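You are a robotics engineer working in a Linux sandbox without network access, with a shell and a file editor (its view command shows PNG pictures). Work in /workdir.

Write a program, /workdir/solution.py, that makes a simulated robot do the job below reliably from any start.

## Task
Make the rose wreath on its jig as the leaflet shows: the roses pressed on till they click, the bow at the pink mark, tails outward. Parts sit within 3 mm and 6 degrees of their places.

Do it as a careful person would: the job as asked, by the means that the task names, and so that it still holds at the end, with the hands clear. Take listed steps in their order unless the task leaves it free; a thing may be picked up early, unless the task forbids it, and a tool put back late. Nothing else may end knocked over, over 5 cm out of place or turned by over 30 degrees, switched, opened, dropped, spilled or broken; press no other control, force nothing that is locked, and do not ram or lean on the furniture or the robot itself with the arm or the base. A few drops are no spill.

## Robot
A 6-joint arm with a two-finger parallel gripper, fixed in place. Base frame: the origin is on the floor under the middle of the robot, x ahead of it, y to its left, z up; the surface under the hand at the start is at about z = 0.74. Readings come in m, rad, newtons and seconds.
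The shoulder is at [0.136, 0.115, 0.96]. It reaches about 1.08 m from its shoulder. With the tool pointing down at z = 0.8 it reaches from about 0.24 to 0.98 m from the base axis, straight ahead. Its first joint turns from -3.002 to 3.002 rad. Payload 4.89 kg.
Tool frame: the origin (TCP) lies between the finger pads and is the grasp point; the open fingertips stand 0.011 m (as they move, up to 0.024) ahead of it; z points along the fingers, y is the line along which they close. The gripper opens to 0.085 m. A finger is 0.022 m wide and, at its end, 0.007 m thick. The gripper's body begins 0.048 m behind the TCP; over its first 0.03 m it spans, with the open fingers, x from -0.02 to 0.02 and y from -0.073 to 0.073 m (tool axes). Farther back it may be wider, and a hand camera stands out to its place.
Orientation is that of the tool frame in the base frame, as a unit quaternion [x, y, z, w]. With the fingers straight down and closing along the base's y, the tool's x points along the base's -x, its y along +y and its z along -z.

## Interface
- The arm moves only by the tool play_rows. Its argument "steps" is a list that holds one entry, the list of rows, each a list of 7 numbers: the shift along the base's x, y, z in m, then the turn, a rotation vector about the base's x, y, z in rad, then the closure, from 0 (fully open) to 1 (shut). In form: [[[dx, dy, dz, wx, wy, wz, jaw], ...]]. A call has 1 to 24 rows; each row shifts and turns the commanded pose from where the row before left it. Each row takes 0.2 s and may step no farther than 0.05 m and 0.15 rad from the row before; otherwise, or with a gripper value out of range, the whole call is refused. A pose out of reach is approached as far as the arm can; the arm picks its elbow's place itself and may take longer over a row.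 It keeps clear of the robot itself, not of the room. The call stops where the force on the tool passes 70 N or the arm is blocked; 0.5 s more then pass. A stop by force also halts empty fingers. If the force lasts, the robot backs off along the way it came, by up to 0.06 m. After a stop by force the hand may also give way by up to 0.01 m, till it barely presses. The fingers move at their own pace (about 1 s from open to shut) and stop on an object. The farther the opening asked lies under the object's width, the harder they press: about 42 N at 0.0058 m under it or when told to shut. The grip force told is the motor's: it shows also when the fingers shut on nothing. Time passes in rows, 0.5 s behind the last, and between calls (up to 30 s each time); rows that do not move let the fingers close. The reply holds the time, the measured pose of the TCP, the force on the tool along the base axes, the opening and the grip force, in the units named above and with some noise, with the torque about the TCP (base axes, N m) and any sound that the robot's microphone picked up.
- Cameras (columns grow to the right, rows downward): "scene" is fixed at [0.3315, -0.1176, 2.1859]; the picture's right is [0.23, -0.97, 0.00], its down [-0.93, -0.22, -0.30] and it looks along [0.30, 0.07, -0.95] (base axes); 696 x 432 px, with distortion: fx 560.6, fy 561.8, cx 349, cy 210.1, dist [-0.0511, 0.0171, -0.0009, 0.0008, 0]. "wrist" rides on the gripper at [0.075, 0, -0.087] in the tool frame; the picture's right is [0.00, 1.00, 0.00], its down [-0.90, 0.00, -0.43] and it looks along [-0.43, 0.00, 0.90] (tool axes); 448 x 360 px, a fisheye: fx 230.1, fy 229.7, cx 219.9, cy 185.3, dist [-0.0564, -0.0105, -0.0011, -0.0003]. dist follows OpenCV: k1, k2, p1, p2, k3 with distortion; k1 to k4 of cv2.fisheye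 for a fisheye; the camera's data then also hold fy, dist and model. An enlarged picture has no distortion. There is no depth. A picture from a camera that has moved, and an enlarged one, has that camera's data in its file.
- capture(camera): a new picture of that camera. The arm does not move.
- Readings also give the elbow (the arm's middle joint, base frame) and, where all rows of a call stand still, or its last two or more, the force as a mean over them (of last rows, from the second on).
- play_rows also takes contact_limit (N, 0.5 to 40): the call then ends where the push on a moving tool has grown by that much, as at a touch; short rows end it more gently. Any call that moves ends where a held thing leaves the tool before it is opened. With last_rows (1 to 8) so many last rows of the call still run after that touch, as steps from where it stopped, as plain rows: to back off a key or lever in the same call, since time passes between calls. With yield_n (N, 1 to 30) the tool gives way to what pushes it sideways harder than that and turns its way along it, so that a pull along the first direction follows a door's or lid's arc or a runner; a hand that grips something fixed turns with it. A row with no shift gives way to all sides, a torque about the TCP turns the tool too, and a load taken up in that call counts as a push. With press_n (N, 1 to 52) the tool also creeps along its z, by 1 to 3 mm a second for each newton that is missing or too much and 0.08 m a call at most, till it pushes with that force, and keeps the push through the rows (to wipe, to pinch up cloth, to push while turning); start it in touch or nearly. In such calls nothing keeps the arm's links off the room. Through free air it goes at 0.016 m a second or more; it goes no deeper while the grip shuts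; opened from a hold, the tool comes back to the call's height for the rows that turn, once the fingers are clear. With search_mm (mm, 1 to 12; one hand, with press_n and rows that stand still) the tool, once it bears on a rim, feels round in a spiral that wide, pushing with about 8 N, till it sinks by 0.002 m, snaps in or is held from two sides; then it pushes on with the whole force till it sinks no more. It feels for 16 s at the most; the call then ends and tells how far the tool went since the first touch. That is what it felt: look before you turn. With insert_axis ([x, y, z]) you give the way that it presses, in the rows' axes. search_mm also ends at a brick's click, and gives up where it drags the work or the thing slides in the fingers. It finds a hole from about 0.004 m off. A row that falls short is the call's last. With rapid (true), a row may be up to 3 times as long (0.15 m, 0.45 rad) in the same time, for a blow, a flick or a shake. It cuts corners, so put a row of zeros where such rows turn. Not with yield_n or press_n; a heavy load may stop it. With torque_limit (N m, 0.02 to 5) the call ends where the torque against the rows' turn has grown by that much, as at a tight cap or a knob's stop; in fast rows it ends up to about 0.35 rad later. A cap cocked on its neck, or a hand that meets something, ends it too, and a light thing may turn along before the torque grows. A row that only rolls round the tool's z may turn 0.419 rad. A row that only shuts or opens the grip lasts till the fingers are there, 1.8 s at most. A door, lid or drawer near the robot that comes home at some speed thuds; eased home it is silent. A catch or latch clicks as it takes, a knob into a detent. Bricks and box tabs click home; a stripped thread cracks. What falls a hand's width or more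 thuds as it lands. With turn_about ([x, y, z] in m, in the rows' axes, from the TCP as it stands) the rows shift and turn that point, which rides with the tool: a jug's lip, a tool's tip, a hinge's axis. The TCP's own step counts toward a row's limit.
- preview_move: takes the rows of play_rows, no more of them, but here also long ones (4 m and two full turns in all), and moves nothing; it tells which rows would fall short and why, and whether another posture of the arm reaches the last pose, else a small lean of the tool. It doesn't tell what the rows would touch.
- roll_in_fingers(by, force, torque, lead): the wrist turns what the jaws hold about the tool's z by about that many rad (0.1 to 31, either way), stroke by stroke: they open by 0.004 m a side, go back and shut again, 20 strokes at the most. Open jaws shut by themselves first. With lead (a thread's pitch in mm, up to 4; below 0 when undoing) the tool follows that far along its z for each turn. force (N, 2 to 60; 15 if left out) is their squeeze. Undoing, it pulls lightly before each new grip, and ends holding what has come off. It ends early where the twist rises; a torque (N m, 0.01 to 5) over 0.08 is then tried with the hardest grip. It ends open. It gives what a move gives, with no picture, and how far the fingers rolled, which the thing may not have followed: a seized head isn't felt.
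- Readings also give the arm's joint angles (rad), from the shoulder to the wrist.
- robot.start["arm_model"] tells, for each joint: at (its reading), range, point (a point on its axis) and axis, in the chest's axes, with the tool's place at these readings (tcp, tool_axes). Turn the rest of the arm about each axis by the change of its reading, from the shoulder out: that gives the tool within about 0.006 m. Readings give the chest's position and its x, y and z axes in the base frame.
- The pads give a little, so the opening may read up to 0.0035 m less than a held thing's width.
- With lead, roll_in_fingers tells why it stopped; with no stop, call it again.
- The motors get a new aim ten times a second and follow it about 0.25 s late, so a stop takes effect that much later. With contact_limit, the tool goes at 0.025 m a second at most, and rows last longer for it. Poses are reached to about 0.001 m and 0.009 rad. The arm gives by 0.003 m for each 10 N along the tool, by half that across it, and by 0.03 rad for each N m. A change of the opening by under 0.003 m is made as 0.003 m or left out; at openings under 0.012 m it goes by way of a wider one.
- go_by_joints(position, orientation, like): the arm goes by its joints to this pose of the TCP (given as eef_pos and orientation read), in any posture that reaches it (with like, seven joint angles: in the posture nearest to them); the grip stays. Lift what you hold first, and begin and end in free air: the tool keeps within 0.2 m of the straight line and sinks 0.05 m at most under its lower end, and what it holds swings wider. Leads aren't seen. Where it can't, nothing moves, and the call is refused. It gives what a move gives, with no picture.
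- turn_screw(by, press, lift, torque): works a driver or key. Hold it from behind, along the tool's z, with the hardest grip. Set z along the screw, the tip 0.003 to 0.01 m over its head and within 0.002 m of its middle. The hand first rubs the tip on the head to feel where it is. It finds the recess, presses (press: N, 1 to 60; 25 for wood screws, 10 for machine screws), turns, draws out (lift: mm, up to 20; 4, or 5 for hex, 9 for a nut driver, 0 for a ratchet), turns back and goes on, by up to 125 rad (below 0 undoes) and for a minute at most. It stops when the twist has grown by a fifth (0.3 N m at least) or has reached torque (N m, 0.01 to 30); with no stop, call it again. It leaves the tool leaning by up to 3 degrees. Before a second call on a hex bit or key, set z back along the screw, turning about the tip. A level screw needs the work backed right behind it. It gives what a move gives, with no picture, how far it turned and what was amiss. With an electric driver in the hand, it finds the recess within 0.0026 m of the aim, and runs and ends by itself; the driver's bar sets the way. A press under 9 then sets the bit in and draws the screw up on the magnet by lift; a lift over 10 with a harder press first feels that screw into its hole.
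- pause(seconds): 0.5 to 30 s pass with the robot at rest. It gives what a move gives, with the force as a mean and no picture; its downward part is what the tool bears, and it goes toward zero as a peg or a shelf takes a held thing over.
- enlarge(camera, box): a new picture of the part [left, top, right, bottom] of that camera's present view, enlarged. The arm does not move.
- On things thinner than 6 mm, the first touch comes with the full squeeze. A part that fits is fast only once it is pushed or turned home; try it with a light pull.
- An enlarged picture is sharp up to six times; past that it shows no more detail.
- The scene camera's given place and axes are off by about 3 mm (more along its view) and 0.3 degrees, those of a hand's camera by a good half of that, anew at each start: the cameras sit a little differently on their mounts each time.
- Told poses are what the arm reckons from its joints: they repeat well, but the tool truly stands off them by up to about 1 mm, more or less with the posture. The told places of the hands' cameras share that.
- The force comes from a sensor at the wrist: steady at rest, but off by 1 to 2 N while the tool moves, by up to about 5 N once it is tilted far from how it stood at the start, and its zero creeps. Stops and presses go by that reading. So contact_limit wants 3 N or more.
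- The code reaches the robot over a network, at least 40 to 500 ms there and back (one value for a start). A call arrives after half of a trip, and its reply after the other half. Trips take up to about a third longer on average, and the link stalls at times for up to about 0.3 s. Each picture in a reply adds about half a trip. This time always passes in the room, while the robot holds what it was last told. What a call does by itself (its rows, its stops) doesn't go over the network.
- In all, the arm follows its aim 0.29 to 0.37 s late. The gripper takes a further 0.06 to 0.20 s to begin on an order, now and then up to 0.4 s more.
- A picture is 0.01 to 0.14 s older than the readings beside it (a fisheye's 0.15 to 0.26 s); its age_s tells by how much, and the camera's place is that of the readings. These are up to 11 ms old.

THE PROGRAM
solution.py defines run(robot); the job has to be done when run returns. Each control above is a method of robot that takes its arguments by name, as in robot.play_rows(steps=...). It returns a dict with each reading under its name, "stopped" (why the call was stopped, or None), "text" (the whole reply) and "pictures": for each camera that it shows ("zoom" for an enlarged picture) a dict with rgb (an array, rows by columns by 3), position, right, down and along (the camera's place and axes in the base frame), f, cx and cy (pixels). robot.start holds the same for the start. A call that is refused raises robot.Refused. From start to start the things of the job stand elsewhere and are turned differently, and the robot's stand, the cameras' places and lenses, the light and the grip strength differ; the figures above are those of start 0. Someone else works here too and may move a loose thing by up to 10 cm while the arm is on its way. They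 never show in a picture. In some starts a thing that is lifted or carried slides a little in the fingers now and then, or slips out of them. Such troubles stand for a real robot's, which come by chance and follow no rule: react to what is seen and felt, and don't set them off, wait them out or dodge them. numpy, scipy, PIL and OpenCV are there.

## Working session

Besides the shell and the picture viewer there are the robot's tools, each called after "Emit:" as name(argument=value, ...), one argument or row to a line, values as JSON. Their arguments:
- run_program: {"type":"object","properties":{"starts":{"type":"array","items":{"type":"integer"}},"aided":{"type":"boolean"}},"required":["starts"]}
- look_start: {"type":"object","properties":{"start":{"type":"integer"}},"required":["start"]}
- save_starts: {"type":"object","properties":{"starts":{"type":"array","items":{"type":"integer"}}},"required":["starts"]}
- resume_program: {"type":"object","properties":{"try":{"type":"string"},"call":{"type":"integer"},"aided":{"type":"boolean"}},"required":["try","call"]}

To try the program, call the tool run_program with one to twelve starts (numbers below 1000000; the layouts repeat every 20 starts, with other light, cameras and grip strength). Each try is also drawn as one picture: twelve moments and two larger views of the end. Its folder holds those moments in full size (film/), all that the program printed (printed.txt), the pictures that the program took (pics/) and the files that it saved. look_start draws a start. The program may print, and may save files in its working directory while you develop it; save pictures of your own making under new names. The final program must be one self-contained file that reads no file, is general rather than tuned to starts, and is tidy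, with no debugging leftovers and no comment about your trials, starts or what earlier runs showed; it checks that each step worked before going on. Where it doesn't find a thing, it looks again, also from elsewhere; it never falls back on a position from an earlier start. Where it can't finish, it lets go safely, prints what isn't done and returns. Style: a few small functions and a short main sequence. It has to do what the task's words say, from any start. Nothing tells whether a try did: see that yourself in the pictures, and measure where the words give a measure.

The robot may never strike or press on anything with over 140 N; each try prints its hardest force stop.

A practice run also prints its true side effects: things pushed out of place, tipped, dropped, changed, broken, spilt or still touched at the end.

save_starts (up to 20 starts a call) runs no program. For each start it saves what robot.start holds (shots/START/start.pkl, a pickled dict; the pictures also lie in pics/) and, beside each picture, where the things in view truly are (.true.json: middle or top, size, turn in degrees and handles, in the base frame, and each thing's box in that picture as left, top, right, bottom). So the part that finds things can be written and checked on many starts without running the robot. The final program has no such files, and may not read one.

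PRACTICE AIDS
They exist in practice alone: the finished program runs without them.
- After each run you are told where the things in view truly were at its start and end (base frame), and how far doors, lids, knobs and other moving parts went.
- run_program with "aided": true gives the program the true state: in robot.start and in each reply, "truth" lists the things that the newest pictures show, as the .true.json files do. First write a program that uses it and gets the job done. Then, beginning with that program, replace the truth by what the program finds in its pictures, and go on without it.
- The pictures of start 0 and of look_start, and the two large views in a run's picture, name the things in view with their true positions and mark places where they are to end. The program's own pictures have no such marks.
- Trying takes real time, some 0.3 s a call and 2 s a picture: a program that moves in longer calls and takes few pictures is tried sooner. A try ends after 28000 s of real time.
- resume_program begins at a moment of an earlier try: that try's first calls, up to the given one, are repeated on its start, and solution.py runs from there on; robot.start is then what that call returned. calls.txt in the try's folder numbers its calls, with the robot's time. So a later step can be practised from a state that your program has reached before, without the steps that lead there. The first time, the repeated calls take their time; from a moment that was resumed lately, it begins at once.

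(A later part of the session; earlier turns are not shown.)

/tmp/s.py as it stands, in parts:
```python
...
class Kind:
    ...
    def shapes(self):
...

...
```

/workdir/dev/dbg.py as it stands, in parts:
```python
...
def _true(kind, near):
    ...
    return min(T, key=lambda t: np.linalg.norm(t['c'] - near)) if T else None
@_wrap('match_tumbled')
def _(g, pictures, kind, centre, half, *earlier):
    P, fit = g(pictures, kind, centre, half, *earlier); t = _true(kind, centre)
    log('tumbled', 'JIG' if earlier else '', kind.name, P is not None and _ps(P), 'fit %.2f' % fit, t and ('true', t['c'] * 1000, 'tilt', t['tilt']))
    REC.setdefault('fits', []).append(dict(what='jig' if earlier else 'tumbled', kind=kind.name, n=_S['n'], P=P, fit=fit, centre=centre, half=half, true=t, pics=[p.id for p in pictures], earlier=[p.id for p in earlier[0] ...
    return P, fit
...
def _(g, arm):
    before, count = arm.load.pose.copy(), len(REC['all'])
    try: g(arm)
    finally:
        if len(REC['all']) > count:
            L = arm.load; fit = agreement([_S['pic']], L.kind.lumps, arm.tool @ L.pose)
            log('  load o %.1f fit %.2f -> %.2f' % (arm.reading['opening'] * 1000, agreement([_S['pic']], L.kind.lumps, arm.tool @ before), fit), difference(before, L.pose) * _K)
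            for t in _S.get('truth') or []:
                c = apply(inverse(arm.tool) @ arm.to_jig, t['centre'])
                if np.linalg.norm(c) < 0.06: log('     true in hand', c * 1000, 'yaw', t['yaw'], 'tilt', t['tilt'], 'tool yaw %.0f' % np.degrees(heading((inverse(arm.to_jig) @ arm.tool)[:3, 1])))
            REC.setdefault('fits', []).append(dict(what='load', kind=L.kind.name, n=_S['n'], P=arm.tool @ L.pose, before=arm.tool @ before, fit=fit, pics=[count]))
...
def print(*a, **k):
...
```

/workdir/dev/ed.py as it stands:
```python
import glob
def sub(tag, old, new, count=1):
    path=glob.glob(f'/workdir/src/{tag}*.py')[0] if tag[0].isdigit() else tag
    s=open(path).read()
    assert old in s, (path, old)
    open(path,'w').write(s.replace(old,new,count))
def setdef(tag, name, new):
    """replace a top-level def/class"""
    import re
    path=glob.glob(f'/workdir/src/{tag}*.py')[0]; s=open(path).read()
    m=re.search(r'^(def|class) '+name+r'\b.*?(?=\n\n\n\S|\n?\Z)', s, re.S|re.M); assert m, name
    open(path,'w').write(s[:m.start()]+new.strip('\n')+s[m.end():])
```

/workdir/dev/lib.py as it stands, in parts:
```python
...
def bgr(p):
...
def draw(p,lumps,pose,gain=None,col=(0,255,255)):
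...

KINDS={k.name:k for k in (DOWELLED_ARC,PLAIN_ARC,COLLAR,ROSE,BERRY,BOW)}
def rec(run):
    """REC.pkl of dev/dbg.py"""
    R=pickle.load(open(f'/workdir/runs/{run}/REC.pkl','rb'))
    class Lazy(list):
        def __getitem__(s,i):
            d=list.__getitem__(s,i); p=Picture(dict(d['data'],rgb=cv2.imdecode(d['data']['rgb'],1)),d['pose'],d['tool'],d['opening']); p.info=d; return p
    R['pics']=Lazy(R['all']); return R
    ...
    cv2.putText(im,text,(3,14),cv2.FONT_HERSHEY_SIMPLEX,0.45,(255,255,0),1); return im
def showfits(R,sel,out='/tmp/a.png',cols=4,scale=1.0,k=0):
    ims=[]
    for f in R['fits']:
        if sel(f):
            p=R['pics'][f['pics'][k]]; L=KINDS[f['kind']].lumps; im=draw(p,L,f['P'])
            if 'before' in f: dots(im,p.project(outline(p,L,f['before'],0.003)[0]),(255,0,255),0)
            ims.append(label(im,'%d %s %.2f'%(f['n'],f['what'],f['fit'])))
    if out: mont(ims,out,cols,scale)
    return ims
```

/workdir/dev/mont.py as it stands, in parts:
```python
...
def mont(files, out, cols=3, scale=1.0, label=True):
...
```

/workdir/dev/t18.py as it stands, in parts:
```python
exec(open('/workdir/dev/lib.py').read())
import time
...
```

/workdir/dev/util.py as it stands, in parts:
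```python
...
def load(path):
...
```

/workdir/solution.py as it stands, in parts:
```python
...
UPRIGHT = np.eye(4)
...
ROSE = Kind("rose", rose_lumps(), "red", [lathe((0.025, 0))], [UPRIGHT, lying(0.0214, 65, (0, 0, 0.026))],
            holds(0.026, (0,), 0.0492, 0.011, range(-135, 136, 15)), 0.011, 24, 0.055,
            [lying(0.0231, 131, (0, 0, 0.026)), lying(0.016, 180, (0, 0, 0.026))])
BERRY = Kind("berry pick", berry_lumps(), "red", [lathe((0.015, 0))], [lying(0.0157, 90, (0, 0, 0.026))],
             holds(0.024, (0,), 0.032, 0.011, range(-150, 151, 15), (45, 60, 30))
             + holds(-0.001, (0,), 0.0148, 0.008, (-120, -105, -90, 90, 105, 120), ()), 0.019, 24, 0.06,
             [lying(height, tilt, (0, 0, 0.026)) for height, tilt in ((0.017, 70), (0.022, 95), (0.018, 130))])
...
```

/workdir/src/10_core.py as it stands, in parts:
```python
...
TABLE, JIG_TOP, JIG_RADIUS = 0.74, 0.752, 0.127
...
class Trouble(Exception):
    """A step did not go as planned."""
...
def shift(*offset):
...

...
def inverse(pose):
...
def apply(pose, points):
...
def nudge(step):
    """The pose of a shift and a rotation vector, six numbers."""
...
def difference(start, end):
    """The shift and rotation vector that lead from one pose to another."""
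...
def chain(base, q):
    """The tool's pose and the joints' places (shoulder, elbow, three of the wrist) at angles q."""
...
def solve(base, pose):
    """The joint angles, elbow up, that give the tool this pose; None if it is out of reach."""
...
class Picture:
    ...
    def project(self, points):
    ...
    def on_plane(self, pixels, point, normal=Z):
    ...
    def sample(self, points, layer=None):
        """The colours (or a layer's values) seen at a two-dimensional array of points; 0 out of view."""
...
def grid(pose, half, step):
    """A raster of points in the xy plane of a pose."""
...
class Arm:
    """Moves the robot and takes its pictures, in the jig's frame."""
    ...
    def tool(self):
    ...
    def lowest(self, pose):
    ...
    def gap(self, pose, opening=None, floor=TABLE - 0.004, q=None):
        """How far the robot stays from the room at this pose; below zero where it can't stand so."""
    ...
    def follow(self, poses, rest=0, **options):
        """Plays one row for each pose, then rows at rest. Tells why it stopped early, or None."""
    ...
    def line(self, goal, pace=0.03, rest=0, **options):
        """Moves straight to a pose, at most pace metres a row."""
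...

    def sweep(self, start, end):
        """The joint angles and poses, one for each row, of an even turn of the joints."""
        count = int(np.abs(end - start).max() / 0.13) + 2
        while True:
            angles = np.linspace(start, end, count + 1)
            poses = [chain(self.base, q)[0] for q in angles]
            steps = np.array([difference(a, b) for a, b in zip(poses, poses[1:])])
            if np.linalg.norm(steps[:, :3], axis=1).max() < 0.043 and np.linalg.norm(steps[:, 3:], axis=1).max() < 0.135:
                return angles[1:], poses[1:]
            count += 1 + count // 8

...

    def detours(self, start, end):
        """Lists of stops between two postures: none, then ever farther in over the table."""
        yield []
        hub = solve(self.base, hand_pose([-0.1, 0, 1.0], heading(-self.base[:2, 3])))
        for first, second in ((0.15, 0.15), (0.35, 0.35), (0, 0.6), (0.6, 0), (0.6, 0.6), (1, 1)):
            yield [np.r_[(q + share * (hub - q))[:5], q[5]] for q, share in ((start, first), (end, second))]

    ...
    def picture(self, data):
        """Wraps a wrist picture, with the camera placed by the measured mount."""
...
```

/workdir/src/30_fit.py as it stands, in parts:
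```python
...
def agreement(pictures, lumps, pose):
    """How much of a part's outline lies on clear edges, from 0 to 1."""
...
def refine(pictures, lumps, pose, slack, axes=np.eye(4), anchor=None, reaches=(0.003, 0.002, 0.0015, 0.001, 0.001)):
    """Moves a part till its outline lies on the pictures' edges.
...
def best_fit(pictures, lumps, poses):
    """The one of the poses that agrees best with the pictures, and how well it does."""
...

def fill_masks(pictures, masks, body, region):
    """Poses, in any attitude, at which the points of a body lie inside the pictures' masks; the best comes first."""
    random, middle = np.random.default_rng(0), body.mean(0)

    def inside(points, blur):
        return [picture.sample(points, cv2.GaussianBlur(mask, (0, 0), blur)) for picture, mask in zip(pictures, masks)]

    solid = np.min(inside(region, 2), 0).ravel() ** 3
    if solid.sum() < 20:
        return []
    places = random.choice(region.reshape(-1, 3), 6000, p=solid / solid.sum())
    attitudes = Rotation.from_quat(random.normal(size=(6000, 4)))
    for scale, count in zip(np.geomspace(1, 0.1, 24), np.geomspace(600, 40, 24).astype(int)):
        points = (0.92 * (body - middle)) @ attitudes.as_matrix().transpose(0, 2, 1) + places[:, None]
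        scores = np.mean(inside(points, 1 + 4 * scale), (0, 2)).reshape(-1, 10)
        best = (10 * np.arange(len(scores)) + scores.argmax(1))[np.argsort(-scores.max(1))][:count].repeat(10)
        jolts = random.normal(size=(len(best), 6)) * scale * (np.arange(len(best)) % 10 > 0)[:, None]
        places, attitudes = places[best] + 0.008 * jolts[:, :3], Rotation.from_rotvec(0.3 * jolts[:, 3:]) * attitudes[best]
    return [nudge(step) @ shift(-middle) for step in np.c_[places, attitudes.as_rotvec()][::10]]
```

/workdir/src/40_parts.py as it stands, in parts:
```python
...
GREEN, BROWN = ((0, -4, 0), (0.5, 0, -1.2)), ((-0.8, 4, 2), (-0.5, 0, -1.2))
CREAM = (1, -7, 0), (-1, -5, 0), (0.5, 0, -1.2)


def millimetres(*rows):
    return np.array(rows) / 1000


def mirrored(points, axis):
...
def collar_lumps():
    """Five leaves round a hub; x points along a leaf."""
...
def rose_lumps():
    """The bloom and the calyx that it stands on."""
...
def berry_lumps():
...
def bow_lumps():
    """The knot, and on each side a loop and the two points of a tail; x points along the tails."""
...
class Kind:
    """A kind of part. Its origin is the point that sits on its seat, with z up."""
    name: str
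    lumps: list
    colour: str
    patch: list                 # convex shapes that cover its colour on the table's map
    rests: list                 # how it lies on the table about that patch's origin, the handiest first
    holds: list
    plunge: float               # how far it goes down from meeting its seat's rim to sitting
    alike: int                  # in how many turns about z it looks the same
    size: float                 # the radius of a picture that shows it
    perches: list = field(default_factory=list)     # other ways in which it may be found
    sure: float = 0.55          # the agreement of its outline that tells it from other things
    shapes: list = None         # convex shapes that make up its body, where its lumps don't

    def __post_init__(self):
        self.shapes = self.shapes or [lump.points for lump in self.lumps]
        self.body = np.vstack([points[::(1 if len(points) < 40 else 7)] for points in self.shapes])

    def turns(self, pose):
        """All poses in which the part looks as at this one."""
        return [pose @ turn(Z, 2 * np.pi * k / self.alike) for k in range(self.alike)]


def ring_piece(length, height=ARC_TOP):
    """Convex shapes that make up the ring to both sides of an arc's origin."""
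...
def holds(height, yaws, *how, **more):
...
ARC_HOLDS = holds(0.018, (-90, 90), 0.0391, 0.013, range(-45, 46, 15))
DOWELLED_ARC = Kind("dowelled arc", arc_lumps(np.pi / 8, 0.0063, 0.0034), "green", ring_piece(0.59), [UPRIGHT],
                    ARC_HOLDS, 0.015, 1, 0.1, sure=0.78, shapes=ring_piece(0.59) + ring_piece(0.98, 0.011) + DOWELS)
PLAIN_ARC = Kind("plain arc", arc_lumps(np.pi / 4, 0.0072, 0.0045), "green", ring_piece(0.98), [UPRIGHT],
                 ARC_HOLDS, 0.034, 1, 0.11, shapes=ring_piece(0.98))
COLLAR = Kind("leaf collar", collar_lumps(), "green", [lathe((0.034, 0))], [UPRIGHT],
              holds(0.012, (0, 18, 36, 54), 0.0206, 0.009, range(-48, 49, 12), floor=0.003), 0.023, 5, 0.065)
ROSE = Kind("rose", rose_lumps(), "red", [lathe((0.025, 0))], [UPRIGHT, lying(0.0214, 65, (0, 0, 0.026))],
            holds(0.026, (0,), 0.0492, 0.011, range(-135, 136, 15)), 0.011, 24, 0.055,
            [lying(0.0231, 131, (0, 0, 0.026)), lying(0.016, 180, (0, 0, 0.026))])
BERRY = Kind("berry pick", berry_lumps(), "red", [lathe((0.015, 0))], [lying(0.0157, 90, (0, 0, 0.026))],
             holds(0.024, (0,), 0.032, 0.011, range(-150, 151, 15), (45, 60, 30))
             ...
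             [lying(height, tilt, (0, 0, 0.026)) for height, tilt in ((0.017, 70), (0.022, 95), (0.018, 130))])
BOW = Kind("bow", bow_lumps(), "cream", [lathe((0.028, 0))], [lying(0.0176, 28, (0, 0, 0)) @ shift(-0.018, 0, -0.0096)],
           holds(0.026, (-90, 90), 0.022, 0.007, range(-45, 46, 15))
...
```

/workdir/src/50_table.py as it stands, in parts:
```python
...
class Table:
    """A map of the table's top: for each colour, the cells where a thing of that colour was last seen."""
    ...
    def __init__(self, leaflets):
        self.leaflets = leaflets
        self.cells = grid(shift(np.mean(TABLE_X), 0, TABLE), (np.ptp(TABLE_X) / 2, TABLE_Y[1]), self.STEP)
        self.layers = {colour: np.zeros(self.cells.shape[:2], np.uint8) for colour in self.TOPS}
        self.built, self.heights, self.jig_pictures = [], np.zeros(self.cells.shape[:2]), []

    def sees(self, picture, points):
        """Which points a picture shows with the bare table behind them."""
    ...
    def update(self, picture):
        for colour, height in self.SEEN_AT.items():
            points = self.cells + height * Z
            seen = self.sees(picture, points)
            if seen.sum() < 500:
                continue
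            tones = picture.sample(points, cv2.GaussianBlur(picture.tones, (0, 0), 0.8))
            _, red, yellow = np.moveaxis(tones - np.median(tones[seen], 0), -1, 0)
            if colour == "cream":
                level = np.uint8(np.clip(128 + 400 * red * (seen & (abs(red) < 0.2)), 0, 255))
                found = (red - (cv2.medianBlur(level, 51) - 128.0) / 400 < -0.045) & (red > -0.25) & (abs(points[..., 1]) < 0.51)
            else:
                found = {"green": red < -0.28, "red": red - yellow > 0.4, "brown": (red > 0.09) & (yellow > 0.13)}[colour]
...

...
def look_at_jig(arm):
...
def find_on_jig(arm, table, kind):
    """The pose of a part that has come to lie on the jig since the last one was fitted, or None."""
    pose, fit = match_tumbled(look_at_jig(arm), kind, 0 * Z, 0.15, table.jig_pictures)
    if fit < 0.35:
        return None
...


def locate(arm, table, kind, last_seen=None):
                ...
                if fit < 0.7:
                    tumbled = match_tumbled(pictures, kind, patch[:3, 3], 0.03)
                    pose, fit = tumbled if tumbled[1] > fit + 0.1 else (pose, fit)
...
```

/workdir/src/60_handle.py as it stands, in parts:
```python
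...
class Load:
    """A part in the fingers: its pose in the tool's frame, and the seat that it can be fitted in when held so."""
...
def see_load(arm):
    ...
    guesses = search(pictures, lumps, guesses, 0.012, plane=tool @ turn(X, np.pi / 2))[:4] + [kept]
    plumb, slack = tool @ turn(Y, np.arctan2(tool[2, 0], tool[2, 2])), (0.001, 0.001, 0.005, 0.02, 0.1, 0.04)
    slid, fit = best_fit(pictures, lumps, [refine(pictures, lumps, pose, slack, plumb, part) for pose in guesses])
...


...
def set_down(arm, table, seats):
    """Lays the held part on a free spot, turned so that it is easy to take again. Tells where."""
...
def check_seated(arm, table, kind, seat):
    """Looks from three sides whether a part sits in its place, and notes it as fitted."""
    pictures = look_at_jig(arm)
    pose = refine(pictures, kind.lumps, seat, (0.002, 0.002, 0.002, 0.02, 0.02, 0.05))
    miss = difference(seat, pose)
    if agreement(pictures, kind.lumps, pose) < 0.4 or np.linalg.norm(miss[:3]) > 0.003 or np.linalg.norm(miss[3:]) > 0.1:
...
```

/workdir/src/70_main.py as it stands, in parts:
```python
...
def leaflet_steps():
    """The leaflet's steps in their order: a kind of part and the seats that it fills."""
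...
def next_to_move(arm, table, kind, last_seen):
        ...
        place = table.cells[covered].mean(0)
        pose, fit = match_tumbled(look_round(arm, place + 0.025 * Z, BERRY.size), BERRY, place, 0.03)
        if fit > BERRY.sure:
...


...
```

```bash
cd /workdir && cat > /tmp/q.py <<'E'
exec(open('/workdir/dev/ed.py').read())
sub('60','(0.001, 0.001, 0.005, 0.02, 0.1, 0.04)','(0.001, 0.001, 0.005, 0.04, 0.1, 0.05)')
exec(open('/workdir/dev/lib.py').read())
import os, collections
S=collections.defaultdict(list)
def inside(p,pts,er=4):
    m=np.zeros(p.rgb.shape[:2],np.uint8); cv2.fillConvexPoly(m,cv2.convexHull(np.int32(p.project(pts))),1); return cv2.erode(m,np.ones((er,er)))>0
for run in sorted(os.listdir('runs')):
    if run[:3] not in ('009','010','011'): continue
    R=rec(run)
    for f in R['fits']:
        if f['what']!='match' or f['fit']<0.75: continue
        k=KINDS[f['kind']]
        for i in f['pics']:
            p=R['pics'][i]; T=p.tones-np.median(p.tones,(0,1)); P=f['P']
            parts={'dowelled arc':[('box',k.shapes[:6])],'plain arc':[('box',k.shapes)],'leaf collar':[('collar',k.shapes)],'rose':[('rose',k.shapes[:1])],'berry pick':[('berry',k.shapes[2:]),('stem',k.shapes[:2])],'bow':[('bow',k.shapes[2:])]}[k.name]
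            used=np.zeros(p.rgb.shape[:2],bool)
            for name,sh in parts:
                m=np.any([inside(p,apply(P,s)) for s in sh],0); v=T[m&~used]; used|=m
                if len(v): S[name].append(v[np.random.randint(len(v),size=100)])
            m=cv2.dilate(np.uint8(np.any([inside(p,apply(P,s)) for s in k.shapes],0)),np.ones((25,25)))==0
            m[300:]=0; v=T[m]; S['table'].append(v[np.random.randint(len(v),size=100)])
np.set_printoptions(precision=2)
for n,v in S.items():
    v=np.vstack(v); print(n,len(v),*[np.percentile(v[:,c],[5,25,50,75,95]) for c in range(3)])
im=np.zeros((600,900,3),np.uint8); cols=dict(box=(0,120,0),collar=(120,255,120),rose=(200,0,200),berry=(0,0,255),stem=(0,100,200),bow=(255,255,255),table=(255,150,0))
for n,v in S.items():
    v=np.vstack(v); v=v[np.random.randint(len(v),size=2500)]
    for _,r,y in v: 
        u,w=int(300+r*250),int(300-y*250)
        if 0<=u<900 and 0<=w<600: im[w,u]=cols[n]
for g in np.arange(-1,2.5,0.5): cv2.line(im,(int(300+g*250),295),(int(300+g*250),305),(99,99,99)); cv2.line(im,(295,int(300-g*250)),(305,int(300-g*250)),(99,99,99))
cv2.imwrite('/tmp/a.png',im)
E
python /tmp/q.py
```

```text
box 15000 [-2.1  -1.17 -0.58 -0.09  0.53] [-0.57 -0.51 -0.47 -0.42 -0.07] [-0.08  0.18  0.33  0.43  0.55]
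table 64800 [-1.11 -0.45 -0.05  0.26  0.64] [-0.05 -0.01  0.    0.02  0.11] [-0.07 -0.02 -0.01  0.01  0.09]
collar 21600 [-0.91 -0.24  0.13  0.44  0.78] [-0.55 -0.48 -0.45 -0.42 -0.34] [0.02 0.07 0.1  0.13 0.17]
rose 12000 [-2.09 -1.41 -0.83 -0.38  0.17] [-0.01  0.38  0.51  0.68  0.94] [-0.5  -0.43 -0.38 -0.34 -0.28]
berry 10200 [-1.91 -1.37 -1.02 -0.68 -0.08] [0.27 1.27 1.69 1.97 2.22] [-0.59 -0.47 -0.38 -0.3  -0.08]
stem 10200 [-1.95 -1.32 -0.97 -0.69 -0.34] [0.02 0.09 0.13 0.18 0.28] [-0.17  0.01  0.08  0.14  0.2 ]
bow 6000 [-1.01 -0.2   0.26  0.7   1.16] [-0.17 -0.13 -0.1  -0.06  0.02] [-0.1  -0.06 -0.03  0.01  0.08]
```

View /tmp/a.png

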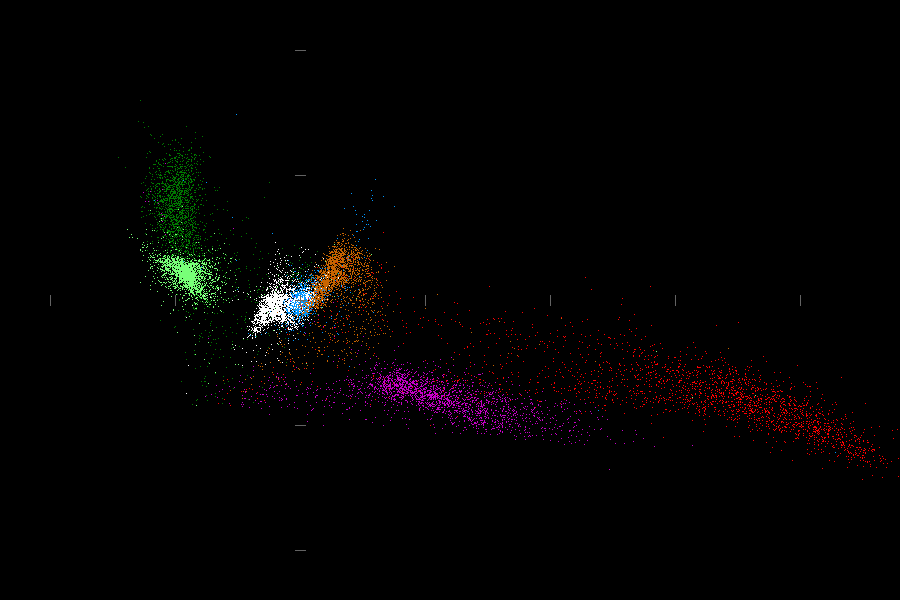

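```bash
cd /workdir && cat > /tmp/q.py <<'E'
exec(open('/workdir/dev/ed.py').read())
setdef('30','novelty','''
def novelty(picture, earlier):
    """How much each pixel differs, from 0 to 1, from an earlier picture taken at the same place."""
    pixels = np.dstack(np.indices(picture.tones.shape[:2])[::-1])
    tones = picture.tones - earlier.sample(picture.on_plane(pixels, 0.775 * Z), earlier.tones)
    change = cv2.GaussianBlur(np.abs(tones - np.median(tones, (0, 1))), (0, 0), 1.2) / np.float32([0.3, 0.1, 0.1])
    return np.clip(change.max(-1) - 0.5, 0, 1)


def tinted(picture, tint, bare):
    """How nearly each pixel has a tint, from 0 to 1; bare is the tone of the table."""
    middle, spread = np.float32(tint)
    return np.exp(-(((picture.tones[..., 1:] - bare[1:] - middle) / spread) ** 4).sum(-1))
''')
setdef('30','fill_masks','''
def fill_masks(pictures, masks, clouds, region):
    """Poses, in any attitude, that put each cloud of points inside its masks (one for each picture), the best first.

    The first cloud is the main one, and its middle is sought among the region's points.
    """
    random, middle = np.random.default_rng(0), clouds[0].mean(0)

    def inside(points, layers, blur):
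        return [picture.sample(points, cv2.GaussianBlur(layer, (0, 0), blur)) for picture, layer in zip(pictures, layers)]

    solid = np.min(inside(region, masks[0], 2), 0).ravel() ** 3
    if solid.sum() < 10:
        return []
    places = random.choice(region.reshape(-1, 3), 6000, p=solid / solid.sum())
    attitudes = Rotation.from_quat(random.normal(size=(6000, 4)))
    for scale, count in zip(np.geomspace(1, 0.1, 24), np.geomspace(600, 40, 24).astype(int)):
        turns, scores = attitudes.as_matrix().transpose(0, 2, 1), 0
        for cloud, layers, weight in zip(clouds, masks, (1, 0.3)):
            points = (0.9 * cloud + 0.1 * cloud.mean(0) - middle) @ turns + places[:, None]
            scores += weight * np.mean(inside(points, layers, 1 + 4 * scale), (0, 2)).reshape(-1, 10)
        best = (10 * np.arange(len(scores)) + scores.argmax(1))[np.argsort(-scores.max(1))][:count].repeat(10)
        jolts = random.normal(size=(len(best), 6)) * scale * (np.arange(len(best)) % 10 > 0)[:, None]
        places, attitudes = places[best] + 0.008 * jolts[:, :3], Rotation.from_rotvec(0.3 * jolts[:, 3:]) * attitudes[best]
    return [nudge(step) @ shift(-middle) for step in np.c_[places, attitudes.as_rotvec()][::10]]
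''')
sub('40','''CREAM = (1, -7, 0), (-1, -5, 0), (0.5, 0, -1.2)
''','''CREAM = (1, -7, 0), (-1, -5, 0), (0.5, 0, -1.2)

# Tints against the table's, as (red against green, green against blue): their middle and their spread.
BOXWOOD, LEAF = ((-0.47, 0.25), (0.22, 0.4)), ((-0.45, 0.1), (0.2, 0.17))
PETAL, FRUIT = ((0.55, -0.38), (0.55, 0.22)), ((1.8, -0.4), (0.95, 0.45))
STEM, RIBBON = ((0.18, 0.05), (0.11, 0.22)), ((-0.15, -0.03), (0.12, 0.16))
''')
sub('40','''    colour: str
''','''    colour: str                 # its layer on the table's map
    tints: list                 # pairs of a tint and the slice of its shapes that has it, the main one first
''')
sub('40','''        self.body = np.vstack([points[::(1 if len(points) < 40 else 7)] for points in self.shapes])
''','''        thinned = [points[::(1 if len(points) < 40 else 7)] for points in self.shapes]
        self.body, self.clouds = np.vstack(thinned), [np.vstack(thinned[which]) for _, which in self.tints]
''')
sub('40','"green", ring_piece(0.59), [UPRIGHT],','"green", [(BOXWOOD, slice(6))], ring_piece(0.59), [UPRIGHT],')
sub('40','"green", ring_piece(0.98), [UPRIGHT],','"green", [(BOXWOOD, slice(6))], ring_piece(0.98), [UPRIGHT],')
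sub('40','collar_lumps(), "green", ','collar_lumps(), "green", [(LEAF, slice(6))], ')
sub('40','rose_lumps(), "red", ','rose_lumps(), "red", [(PETAL, slice(1)), (BOXWOOD, slice(1, 2))], ')
sub('40','berry_lumps(), "red", ','berry_lumps(), "red", [(FRUIT, slice(2, 3)), (STEM, slice(2))], ')
sub('40','bow_lumps(), "cream", ','bow_lumps(), "cream", [(RIBBON, slice(2, 9)), (STEM, slice(2))], ')
sub('50','''        self.built, self.heights, self.jig_pictures = [], np.zeros(self.cells.shape[:2]), []
''','''        self.built, self.heights, self.jig_pictures = [], np.zeros(self.cells.shape[:2]), []
        self.tone = np.zeros(3, np.float32)
''')
sub('50','''            _, red, yellow = np.moveaxis(tones - np.median(tones[seen], 0), -1, 0)
''','''            self.tone = np.median(tones[seen], 0)
            _, red, yellow = np.moveaxis(tones - self.tone, -1, 0)
''')
setdef('50','match_tumbled','''
def match_tumbled(pictures, table, kind, centre, half, where=(1, 1, 1)):
    """The best pose, in any attitude and at any height, of a part that lies round a point, and how well it fits.

    where may hold a mask for each picture, of the pixels that can belong to the part.
    """
    region = np.vstack([grid(shift(*centre[:2], z), half, 0.005) for z in np.arange(TABLE + 0.005, 0.85, 0.005)])
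    masks = [[tinted(picture, tint, table.tone) * mask for picture, mask in zip(pictures, where)] for tint, _ in kind.tints]
    slack, reaches = (0.01, 0.01, 0.01, 0.3, 0.3, 0.3), (0.005, 0.004, 0.003, 0.002, 0.0015, 0.001)
    poses = [refine(pictures, kind.lumps, pose, slack, reaches=reaches)
             for pose in fill_masks(pictures, masks, kind.clouds, region)]
    return best_fit(pictures, kind.lumps, poses) if poses else (None, 0)
''')
sub('50','''    pose, fit = match_tumbled(look_at_jig(arm), kind, 0 * Z, 0.15, table.jig_pictures)
''','''    pictures = look_at_jig(arm)
    pose, fit = match_tumbled(pictures, table, kind, 0 * Z, 0.15, list(map(novelty, pictures, table.jig_pictures)))
''')
sub('50','match_tumbled(pictures, kind, patch[:3, 3], 0.03)','match_tumbled(pictures, table, kind, patch[:3, 3], 0.03)')
sub('70','BERRY.size), BERRY, place, 0.03)','BERRY.size), table, BERRY, place, 0.04)')
sub('dev/dbg.py','''def _(g, pictures, kind, centre, half, *earlier):
    P, fit = g(pictures, kind, centre, half, *earlier); t = _true(kind, centre)''','''def _(g, pictures, table, kind, centre, half, *earlier):
    P, fit = g(pictures, table, kind, centre, half, *earlier); t = _true(kind, centre)''')
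sub('dev/dbg.py','earlier=[p.id for p in earlier[0]] if earlier else None','tone=table.tone, earlier=[p.id for p in table.jig_pictures] if earlier else None')
exec(open('/workdir/dev/lib.py').read())
import os,time
K=np.array([1000]*3+[57.3]*3); np.set_printoptions(precision=1)
class T: pass
ims=[]
for run in ('011_start14','011_start6'):
    R=rec(run); seen=set()
    for f in R['fits']:
        if f['what'] not in ('match','tumbled') or (f['kind'] in seen and f['fit']>0.8): continue
        seen.add(f['kind'])
        pics=[R['pics'][i] for i in f['pics']]; k=KINDS[f['kind']]; t=T(); t.tone=np.median(pics[0].tones,(0,1)); t0=time.time()
        c=f['centre'] if 'centre' in f else f['patch'][:3,3]
        P,fit=match_tumbled(pics,t,k,c,0.04)
        dz=np.degrees(np.arccos(min(P[:3,2]@f['P'][:3,2],1)))
        print(run,f['n'],f['kind'],'%.2f -> %.2f'%(f['fit'],fit),(P-f['P'])[:3,3]*1000,'%.0f deg  %.1fs'%(dz,time.time()-t0))
        if fit<f['fit']-0.05 or f['what']=='tumbled': ims+= [draw(p,k.lumps,P) for p in pics[:2]]+[bgr(255*tinted(pics[1],k.tints[0][0],t.tone))]
mont(ims,'/tmp/a.png',6,0.55)
E
python /tmp/q.py
```

```text
011_start14 41 dowelled arc 0.99 -> 0.99 [ 0.1  0.4 -0.1] 1 deg  2.3s
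011_start14 111 plain arc 0.96 -> 0.42 [ 1.1 -4.  22.1] 163 deg  2.3s
011_start14 182 leaf collar 0.93 -> 0.42 [ 4.1  2.5 -8.2] 116 deg  2.9s
011_start14 327 berry pick 0.17 -> 0.89 [25.   7.1 -0.3] 29 deg  2.1s
011_start14 360 rose 0.91 -> 0.76 [-0.5  0.5 61. ] 178 deg  1.8s
011_start14 396 rose 0.79 -> 0.79 [ 0.  0. -0.] 0 deg  1.7s
011_start6 42 dowelled arc 0.99 -> 0.99 [-0.2  0.  -0. ] 0 deg  2.4s
011_start6 110 plain arc 0.96 -> 0.51 [-0.7 -2.7 -7.1] 14 deg  2.4s
011_start6 187 leaf collar 0.97 -> 0.38 [ 3.1 -2.1 -6.2] 111 deg  2.8s
011_start6 354 rose 0.90 -> 0.75 [-4.2 -3.3  1.6] 12 deg  1.6s
011_start6 476 rose 0.73 -> 0.73 [-0.   0.1  0.1] 1 deg  1.7s
011_start6 497 rose 0.72 -> 0.73 [-0.1 -0.   0.8] 3 deg  1.6s
011_start6 525 rose 0.75 -> 0.74 [-0.   0.2  0.5] 2 deg  1.7s
011_start6 589 berry pick 0.89 -> 0.90 [ 0. -0. -0.] 0 deg  2.0s
011_start6 624 berry pick 0.79 -> 0.80 [ 0.  -0.   0.1] 0 deg  2.0s
011_start6 682 bow 0.80 -> 0.85 [ 0.1 -0.  -0. ] 0 deg  4.5s
```

```bash
cd /workdir && cat > /tmp/q.py <<'E'
exec(open('/workdir/dev/ed.py').read())
setdef('30','fill_masks','''
def coverage(pictures, masks, points):
    """For each cloud of points, how much more of the masks than of the rest it covers, seen by the cameras."""
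    scores = 0
    for picture, mask in zip(pictures, masks):
        u, v = np.moveaxis(picture.project(points) * np.linalg.norm(points.mean(1) - picture.eye, axis=1)[:, None, None], -1, 0)
        u, v = u - u.mean(1, keepdims=True), v - v.mean(1, keepdims=True)
        area = np.sqrt((u * u).sum(1) * (v * v).sum(1) - (u * v).sum(1) ** 2) / picture.focal.prod()
        scores += area * (picture.sample(points, mask).mean(1) - 0.4)
    return scores / points.var(1).sum(1) / points.shape[1]


def fill_masks(pictures, masks, clouds, region):
    """Poses, in any attitude, that put each cloud of points on its masks (one for each picture), the best first.

    The first cloud is the main one, and its middle is sought among the region's points.
    """
    random, middle = np.random.default_rng(0), clouds[0].mean(0)
    solid = np.min([picture.sample(region, cv2.GaussianBlur(mask, (0, 0), 2))
                    for picture, mask in zip(pictures, masks[0])], 0).ravel() ** 3
    if solid.sum() < 10:
        return []
    places = random.choice(region.reshape(-1, 3), 6000, p=solid / solid.sum())
    attitudes = Rotation.from_quat(random.normal(size=(6000, 4)))
    for scale, count in zip(np.geomspace(1, 0.1, 30), np.geomspace(600, 24, 30).astype(int)):
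        turns, scores = attitudes.as_matrix().transpose(0, 2, 1), 0
        for cloud, layers, weight in zip(clouds, masks, (1, 0.3)):
            layers = [cv2.GaussianBlur(layer, (0, 0), 1 + 4 * scale) for layer in layers]
            scores += weight * coverage(pictures, layers, (cloud - middle) @ turns + places[:, None]).reshape(-1, 10)
        best = (10 * np.arange(len(scores)) + scores.argmax(1))[np.argsort(-scores.max(1))][:count].repeat(10)
        jolts = random.normal(size=(len(best), 6)) * scale * (np.arange(len(best)) % 10 > 0)[:, None]
        places, attitudes = places[best] + 0.008 * jolts[:, :3], Rotation.from_rotvec(0.3 * jolts[:, 3:]) * attitudes[best]
    return [nudge(step) @ shift(-middle) for step in np.c_[places, attitudes.as_rotvec()][::10]]
''')
sub('40','''        self.body, self.clouds = np.vstack(thinned), [np.vstack(thinned[which]) for _, which in self.tints]
''','''        self.body = np.vstack(thinned)
        self.clouds = [np.vstack([0.85 * points + 0.15 * points.mean(0) for points in thinned[which]])
                       for _, which in self.tints]
''')
E
python /tmp/q.py; cat > dev/t19.py <<'E'
exec(open('/workdir/dev/lib.py').read())
import os,time
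K=np.array([1000]*3+[57.3]*3); np.set_printoptions(precision=1)
class T: pass
ims=[]
for run in sys.argv[1:]:
    R=rec(run); seen=set()
    for f in R['fits']:
        if f['what'] not in ('match','tumbled') or (f['kind'] in seen and f['fit']>0.8): continue
        seen.add(f['kind'])
        pics=[R['pics'][i] for i in f['pics']]; k=KINDS[f['kind']]; t=T(); t.tone=np.median(pics[0].tones,(0,1)); t0=time.time()
        c=f['centre'] if 'centre' in f else f['patch'][:3,3]
        P,fit=match_tumbled(pics,t,k,c,0.04)
        if P is None: print(run,f['n'],f['kind'],'none'); continue
        dz=np.degrees(np.arccos(min(P[:3,2]@f['P'][:3,2],1)))
        print(run,f['n'],f['kind'],'%.2f -> %.2f'%(f['fit'],fit),(P-f['P'])[:3,3]*1000,'%.0f deg  %.1fs'%(dz,time.time()-t0))
        if fit<f['fit']-0.05 or f['what']=='tumbled': ims+= [draw(p,k.lumps,P) for p in pics[:2]]+[bgr(255*tinted(pics[1],k.tints[0][0],t.tone))]
if ims: mont(ims,'/tmp/a.png',6,0.55)
E
python dev/t19.py 011_start14 011_start6
```

```text
011_start14 41 dowelled arc 0.99 -> 0.99 [ 0.   0.1 -0. ] 0 deg  2.2s
011_start14 111 plain arc 0.96 -> 0.96 [-0.1  0.1 -0.1] 0 deg  2.2s
011_start14 182 leaf collar 0.93 -> 0.92 [ 0.1 -0.  -0. ] 0 deg  2.9s
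011_start14 327 berry pick 0.17 -> 0.89 [25.1  7.1 -0.3] 29 deg  2.3s
011_start14 360 rose 0.91 -> 0.76 [-0.7  0.4 61. ] 178 deg  1.7s
011_start14 396 rose 0.79 -> 0.79 [ 0.  0. -0.] 0 deg  1.7s
011_start6 42 dowelled arc 0.99 -> 0.99 [-0. -0. -0.] 0 deg  2.1s
011_start6 110 plain arc 0.96 -> 0.96 [ 0.7 -0.  42.9] 180 deg  2.2s
011_start6 187 leaf collar 0.97 -> 0.97 [ 0.  0. -0.] 0 deg  2.9s
011_start6 354 rose 0.90 -> 0.73 [-0.3 -0.4 61.6] 180 deg  1.8s
011_start6 476 rose 0.73 -> 0.74 [-0.   0.1  0.2] 0 deg  1.8s
011_start6 497 rose 0.72 -> 0.73 [-0.1  0.   0.8] 3 deg  1.8s
011_start6 525 rose 0.75 -> 0.75 [0.  0.2 0.4] 1 deg  1.8s
011_start6 589 berry pick 0.89 -> 0.89 [ 0.  0. -0.] 0 deg  2.3s
011_start6 624 berry pick 0.79 -> 0.80 [ 0.  -0.1  0.1] 0 deg  2.3s
011_start6 682 bow 0.80 -> 0.85 [ 0.1 -0.  -0. ] 0 deg  4.6s
```

```bash
cd /workdir && cat > /tmp/q.py <<'E'
exec(open('/workdir/dev/ed.py').read())
sub('30','''def fill_masks(pictures, masks, clouds, region):
    """Poses, in any attitude, that put each cloud of points on its masks (one for each picture), the best first.

    The first cloud is the main one, and its middle is sought among the region's points.
''','''def fill_masks(pictures, masks, clouds, region, upright):
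    """Poses that put each cloud of points on its masks (one for each picture), the best first.

    The first cloud is the main one, and its middle is sought among the region's points.
    upright is the range in which the cosine of the tilt is to lie.
''')
sub('30','''        turns, scores = attitudes.as_matrix().transpose(0, 2, 1), 0
''','''        turns = attitudes.as_matrix().transpose(0, 2, 1)
        scores = -abs(turns[:, 2, 2] - np.clip(turns[:, 2, 2], *upright)).reshape(-1, 10)
''')
sub('30','np.geomspace(600, 24, 30)','np.geomspace(400, 10, 30)')
sub('30','6000, p','4000, p'); sub('30','(6000, 4)','(4000, 4)')
sub('50','''    poses = [refine(pictures, kind.lumps, pose, slack, reaches=reaches)
             for pose in fill_masks(pictures, masks, kind.clouds, region)]
    return best_fit(pictures, kind.lumps, poses) if poses else (None, 0)
''','''    poses = [refine(pictures, kind.lumps, pose, slack, reaches=reaches)
             for upright in ((0.8, 1), (0, 0.8), (-0.8, 0), (-1, -0.8))
             for pose in fill_masks(pictures, masks, kind.clouds, region, upright)]
    fits = [(pose, agreement(pictures, kind.lumps, pose)) for pose in poses if apply(pose, kind.body)[:, 2].min() > TABLE - 0.006]
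    return max(fits, key=lambda fit: fit[1] + 0.02 * fit[0][2, 2], default=(None, 0))
''')
E
python /tmp/q.py; python dev/t19.py 011_start14 011_start6 011_start5 010_start10
```

```text
011_start14 41 dowelled arc 0.99 -> 0.99 [ 0.   0.4 -0.1] 1 deg  4.7s
011_start14 111 plain arc 0.96 -> 0.96 [-0.   0.1 -0.1] 0 deg  4.7s
011_start14 182 leaf collar 0.93 -> 0.92 [ 0.1 -0.  -0. ] 0 deg  6.3s
011_start14 327 berry pick 0.17 -> 0.89 [25.   7.1 -0.3] 29 deg  4.9s
011_start14 360 rose 0.91 -> 0.91 [0.1 0.1 0. ] 0 deg  3.7s
011_start14 396 rose 0.79 -> 0.79 [-0. -0. -0.] 0 deg  3.6s
011_start6 42 dowelled arc 0.99 -> 0.99 [-0. -0. -0.] 0 deg  4.2s
011_start6 110 plain arc 0.96 -> 0.96 [-0. -0. -0.] 0 deg  4.2s
011_start6 187 leaf collar 0.97 -> 0.97 [-0.  0. -0.] 0 deg  5.5s
011_start6 354 rose 0.90 -> 0.90 [-0.1  0.3  0.1] 1 deg  3.6s
011_start6 476 rose 0.73 -> 0.73 [-0.   0.   0.1] 1 deg  3.7s
011_start6 497 rose 0.72 -> 0.72 [-0.   0.   0.7] 3 deg  3.7s
011_start6 525 rose 0.75 -> 0.75 [ 0.2  0.  -0.4] 1 deg  3.6s
011_start6 589 berry pick 0.89 -> 0.89 [ 0.  0. -0.] 0 deg  4.5s
011_start6 624 berry pick 0.79 -> 0.80 [ 0.  -0.1  0.1] 0 deg  4.7s
011_start6 682 bow 0.80 -> 0.55 [ 0.1  0.  -0.1] 1 deg  8.5s
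011_start5 41 dowelled arc 0.98 -> 0.98 [ 0.7  0.2 -0.1] 2 deg  4.4s
011_start5 108 plain arc 0.97 -> 0.97 [0.5 0.1 0.5] 1 deg  4.3s
011_start5 187 leaf collar 0.96 -> 0.96 [ 0.  0. -0.] 0 deg  6.1s
011_start5 385 rose 0.92 -> 0.92 [ 0.1  0.2 -0. ] 0 deg  3.9s
011_start5 533 berry pick 0.86 -> 0.87 [ 0.  0. -0.] 0 deg  4.6s
011_start5 662 bow 0.78 -> 0.22 [ 30.6 -47.5   2.1] 36 deg  8.3s
010_start10 34 dowelled arc 0.99 -> 0.99 [ 0.5  0.4 -0.1] 2 deg  4.2s
010_start10 99 plain arc 0.97 -> 0.97 [-0.  0. -0.] 0 deg  4.3s
010_start10 173 leaf collar 0.97 -> 0.97 [-0.  0. -0.] 0 deg  5.9s
010_start10 316 rose 0.86 -> 0.86 [-0.1 -0.   0. ] 0 deg  3.6s
010_start10 448 berry pick 0.81 -> 0.81 [ 0. -0. -0.] 0 deg  4.5s
010_start10 529 bow 0.77 -> 0.18 [ 16.5 -62.5  20.5] 147 deg  8.3s
```

```bash
cd /workdir && cat > /tmp/q.py <<'E'
exec(open('/workdir/dev/lib.py').read())
ims=[]
for run,n in (('011_start6',682),('011_start5',662),('010_start10',529)):
    R=rec(run); f=[f for f in R['fits'] if f['n']==n][0]
    pics=[R['pics'][i] for i in f['pics']]; tone=np.median(pics[0].tones,(0,1))
    for p in pics: ims.append(bgr(p.rgb*1.3))
    for p in pics: ims.append(bgr(255*np.dstack([tinted(p,STEM,tone),tinted(p,RIBBON,tone),0*p.rgb[...,0]])))
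mont(ims,'/tmp/a.png',6,0.5)
E
python /tmp/q.py
```

```text
(no output)
```

View /tmp/a.png

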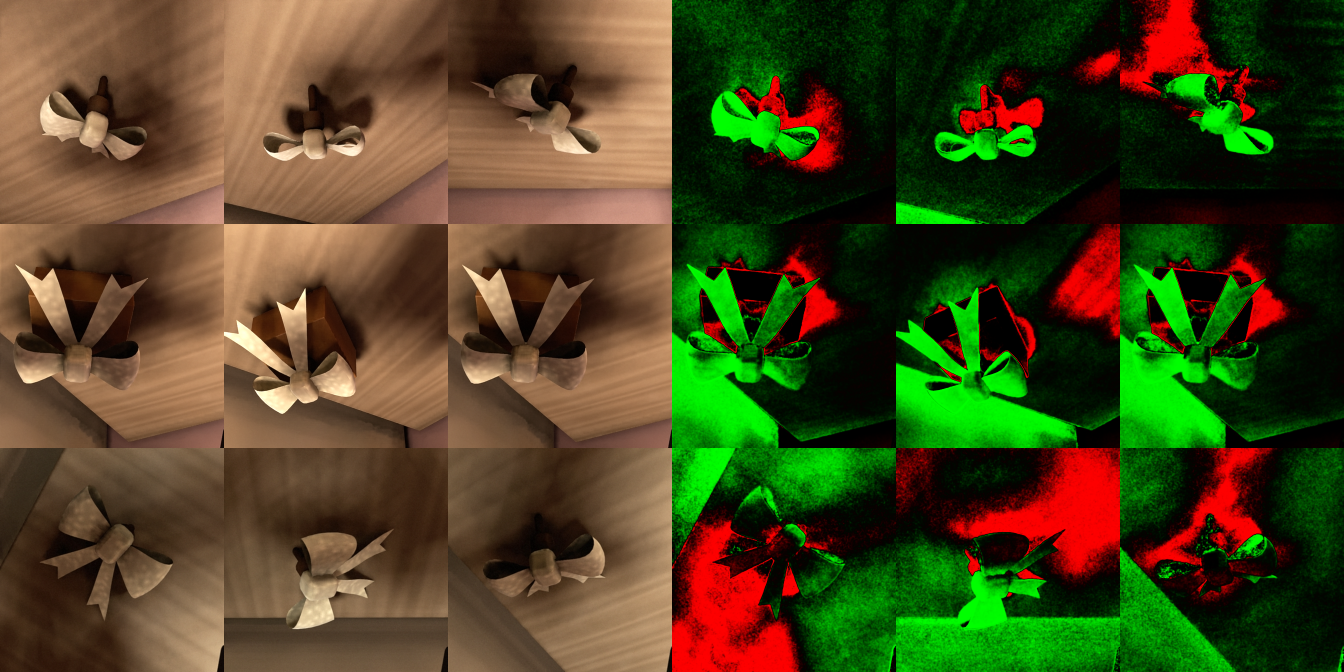

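```bash
cd /workdir && cat dev/t18.py && cat > /tmp/q.py <<'E'
exec(open('/workdir/dev/lib.py').read())
R=rec('011_start14'); f=R['fits'][-1]; p=R['pics'][f['pics'][0]]
class Rb: start=pickle.load(open('/workdir/shots/14/start.pkl','rb'))
arm=Arm(Rb); arm.to_jig=R['to_jig']; arm.leaflets=R['leaflets']; arm.headroom=0.81
arm.aim=p.tool; arm.reading=dict(arm.reading,opening=0.0497); arm.load=Load(ROSE,ROSE.holds[0],inverse(p.tool)@f['P'],120)
print(np.degrees(solve(arm.base,p.tool)), arm.lowest(p.tool), arm.gap(p.tool), p.tool[:3,3])
table=Table(arm.leaflets)
def tr(goal,rest=2):
    start,end=solve(arm.base,arm.aim),solve(arm.base,goal); print('to',np.degrees(end),arm.lowest(goal),arm.gap(goal),goal[:3,3])
    for stops in arm.detours(start,end):
        legs=[arm.sweep(a,b) for a,b in zip([start,*stops],[*stops,end])]
        angles,poses=(np.concatenate(part) for part in zip(*legs))
        print(min(arm.lowest(P) for P in poses),min(arm.gap(P,q=q) for q,P in zip(angles,poses)))
    raise SystemExit
arm.travel=tr
set_down(arm,table,leaflet_steps()[3][1])
E
python /tmp/q.py
```

```text
exec(open('/workdir/dev/lib.py').read())
import time
class Rb: pass
def world(run):
    R=rec(run); s=int(run.split('start')[1])%20
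    rb=Rb(); rb.start=pickle.load(open(f'/workdir/shots/{s}/start.pkl','rb'))
    arm=Arm(rb); arm.to_jig=R['to_jig']; arm.leaflets=R['leaflets']; arm.shoulder=inverse(arm.to_jig)@R['base']
    T=Table(arm.leaflets)
    for k,v in R['maps'][0].items(): T.layers[k]=np.unpackbits(v)[:T.layers[k].size].reshape(T.layers[k].shape)
    return R,arm,T
if __name__=='__main__':
  for run in sys.argv[1:]:
    R,arm,T=world(run); out=[]; t0=time.time()
    for f in R['fits']:
        if f['what']=='match' and f['fit']>0.6:
            k=KINDS[f['kind']]; T.remove(k,f['P'])
            cost,tool,load=plan_grasp(arm,T,k,f['P'],[s for kk,s in leaflet_steps() if kk is k][0])
            out.append('%s INF'%k.name if load is None else '%s %s%.1f w%.0f l%d'%(k.name[:4],'D' if load.seat is not None else 'S',cost,load.hold.width*1000,load.lean))
    print(run,'%.0fs'%(time.time()-t0),'; '.join(out))
[-82.5537  32.951  101.196   76.9724  68.2144  12.8122] 0.815631516079729 0.20842719540857318 [-0.2805  0.0887  0.8378]
to [-89.4284  37.2122 128.4118 210.7716 125.8339  29.6976] 0.8180000000000001 0.21899313996057962 [-0.3199 -0.2586  0.8513]
0.6819290272954909 -1.0
0.7163314699430013 -1.0
0.7674728133098919 0.20252065091349697
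0.7659645879107158 0.20206379254751822
0.7694852850111753 0.19869479381689675
0.8167912811809201 0.19869479381689675
0.8169672664773693 0.19328585313669594
```

```bash
cd /workdir && cat > /tmp/q.py <<'E'
exec(open('/workdir/dev/ed.py').read())
s=open('/workdir/src/10_core.py').read()
a=s.index('    def sweep(self'); b=s.index('    def detours(self')
s=s[:a]+'''    def sweep(self, start, end, floor):
        """The poses, one for each row, of an even turn of the joints, lifted where they sag under floor."""
        count = int(np.abs(end - start).max() / 0.13) + 2
        while True:
            poses = [chain(self.base, q)[0] for q in np.linspace(start, end, count + 1)]
            poses = [shift(0, 0, max(floor - self.lowest(pose), 0)) @ pose for pose in poses]
            steps = np.array([difference(a, b) for a, b in zip(poses, poses[1:])])
            if np.linalg.norm(steps.reshape(-1, 2, 3) / [[0.043], [0.135]], axis=2).max() < 1:
                return poses[1:]
            count += 1 + count // 8

    def travel(self, goal, rest=2):
        """Goes through free air to a pose, round the room and above all that stands on the table."""
        start, end = solve(self.base, self.aim), solve(self.base, goal)
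        if start is None or end is None:
            raise Trouble("a pose is out of reach")
        floor = min(self.headroom, self.lowest(self.aim), self.lowest(goal))
        margin = min(0.025, self.gap(self.aim) - 0.004, self.gap(goal) - 0.004)
        for stops in self.detours(start, end):
            poses = [pose for a, b in zip([start, *stops], [*stops, end]) for pose in self.sweep(a, b, floor)]
            if all(self.gap(pose) > max(margin, -0.5) for pose in poses):
                if self.follow(poses, rest):
                    raise Trouble("the arm was stopped on its way")
                return
        raise Trouble("there is no clear way to a pose")

'''+s[b:]
open('/workdir/src/10_core.py','w').write(s)
E
grep -n "joint angles\|q=q\|floor=" src/*.py; python - <<'E'
import pickle,numpy as np
exec(open('/workdir/dev/lib.py').read())
for s in range(20):
    class Rb: start=pickle.load(open(f'/workdir/shots/{s}/start.pkl','rb'))
    arm=Arm(Rb); q=solve(arm.base,arm.tool); print(s,np.degrees(np.delete(Rb.start['joint angles'],2)).round(), q is not None)
E
```

```text
src/10_core.py:113:    """The joint angles, elbow up, that give the tool this pose; None if it is out of reach."""
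src/10_core.py:297:    def gap(self, pose, opening=None, floor=TABLE - 0.004, q=None):
src/10_core.py:343:        """The joint angles and poses, one for each row, of an even turn of the joints."""
src/10_core.py:355:        start, end = np.delete(self.reading["joint angles"], 2), solve(self.base, goal)
src/10_core.py:361:        margin = min(0.025, *(self.gap(pose, q=q) - 0.004 for pose, q in zip(ends, (start, end))))
src/10_core.py:365:            if all(self.gap(pose, floor=floor, q=q) > margin for q, pose in zip(angles, poses)):
src/10_core.py:425:            if self.gap(pose, floor=0.835) > 0.025 and leaflet_gap(sight, self.leaflets).min() > 0:
src/40_parts.py:140:              holds(0.012, (0, 18, 36, 54), 0.0206, 0.009, range(-48, 49, 12), floor=0.003), 0.023, 5, 0.065)
0 [-34.  11.  90. 101.  90. -34.] True
1 [ 12.   3. 111. 114.  90.  12.] True
2 [  1.  -2. 106. 104.  90.   1.] True
3 [ 20. -10. 107.  97.  90.  21.] True
4 [-54.   1. 111. 112.  90. -54.] True
5 [ 35.  -9. 113. 104.  90.  35.] True
6 [  0.   9.  91. 101.  90.   0.] True
7 [-1. -1. 99. 99. 90. -1.] True
8 [ 31. -23. 118.  95.  90.  31.] True
9 [-5. 10. 89. 99. 90. -5.] True
10 [-10.   7.  95. 103.  90. -10.] True
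11 [ 22.  -6. 117. 111.  90.  22.] True
12 [-58. -13. 115. 101.  90. -58.] True
13 [-49.   1. 104. 105.  90. -49.] True
14 [-104.   12.   93.  105.   90. -104.] True
15 [-28.  11. 102. 112.  90. -28.] True
16 [ 25.   5. 108. 113.  90.  25.] True
17 [ 31.  13.  90. 103.  90.  31.] True
18 [-68. -11. 118. 107.  90. -68.] True
19 [ 27. -10. 112. 102.  90.  27.] True
```

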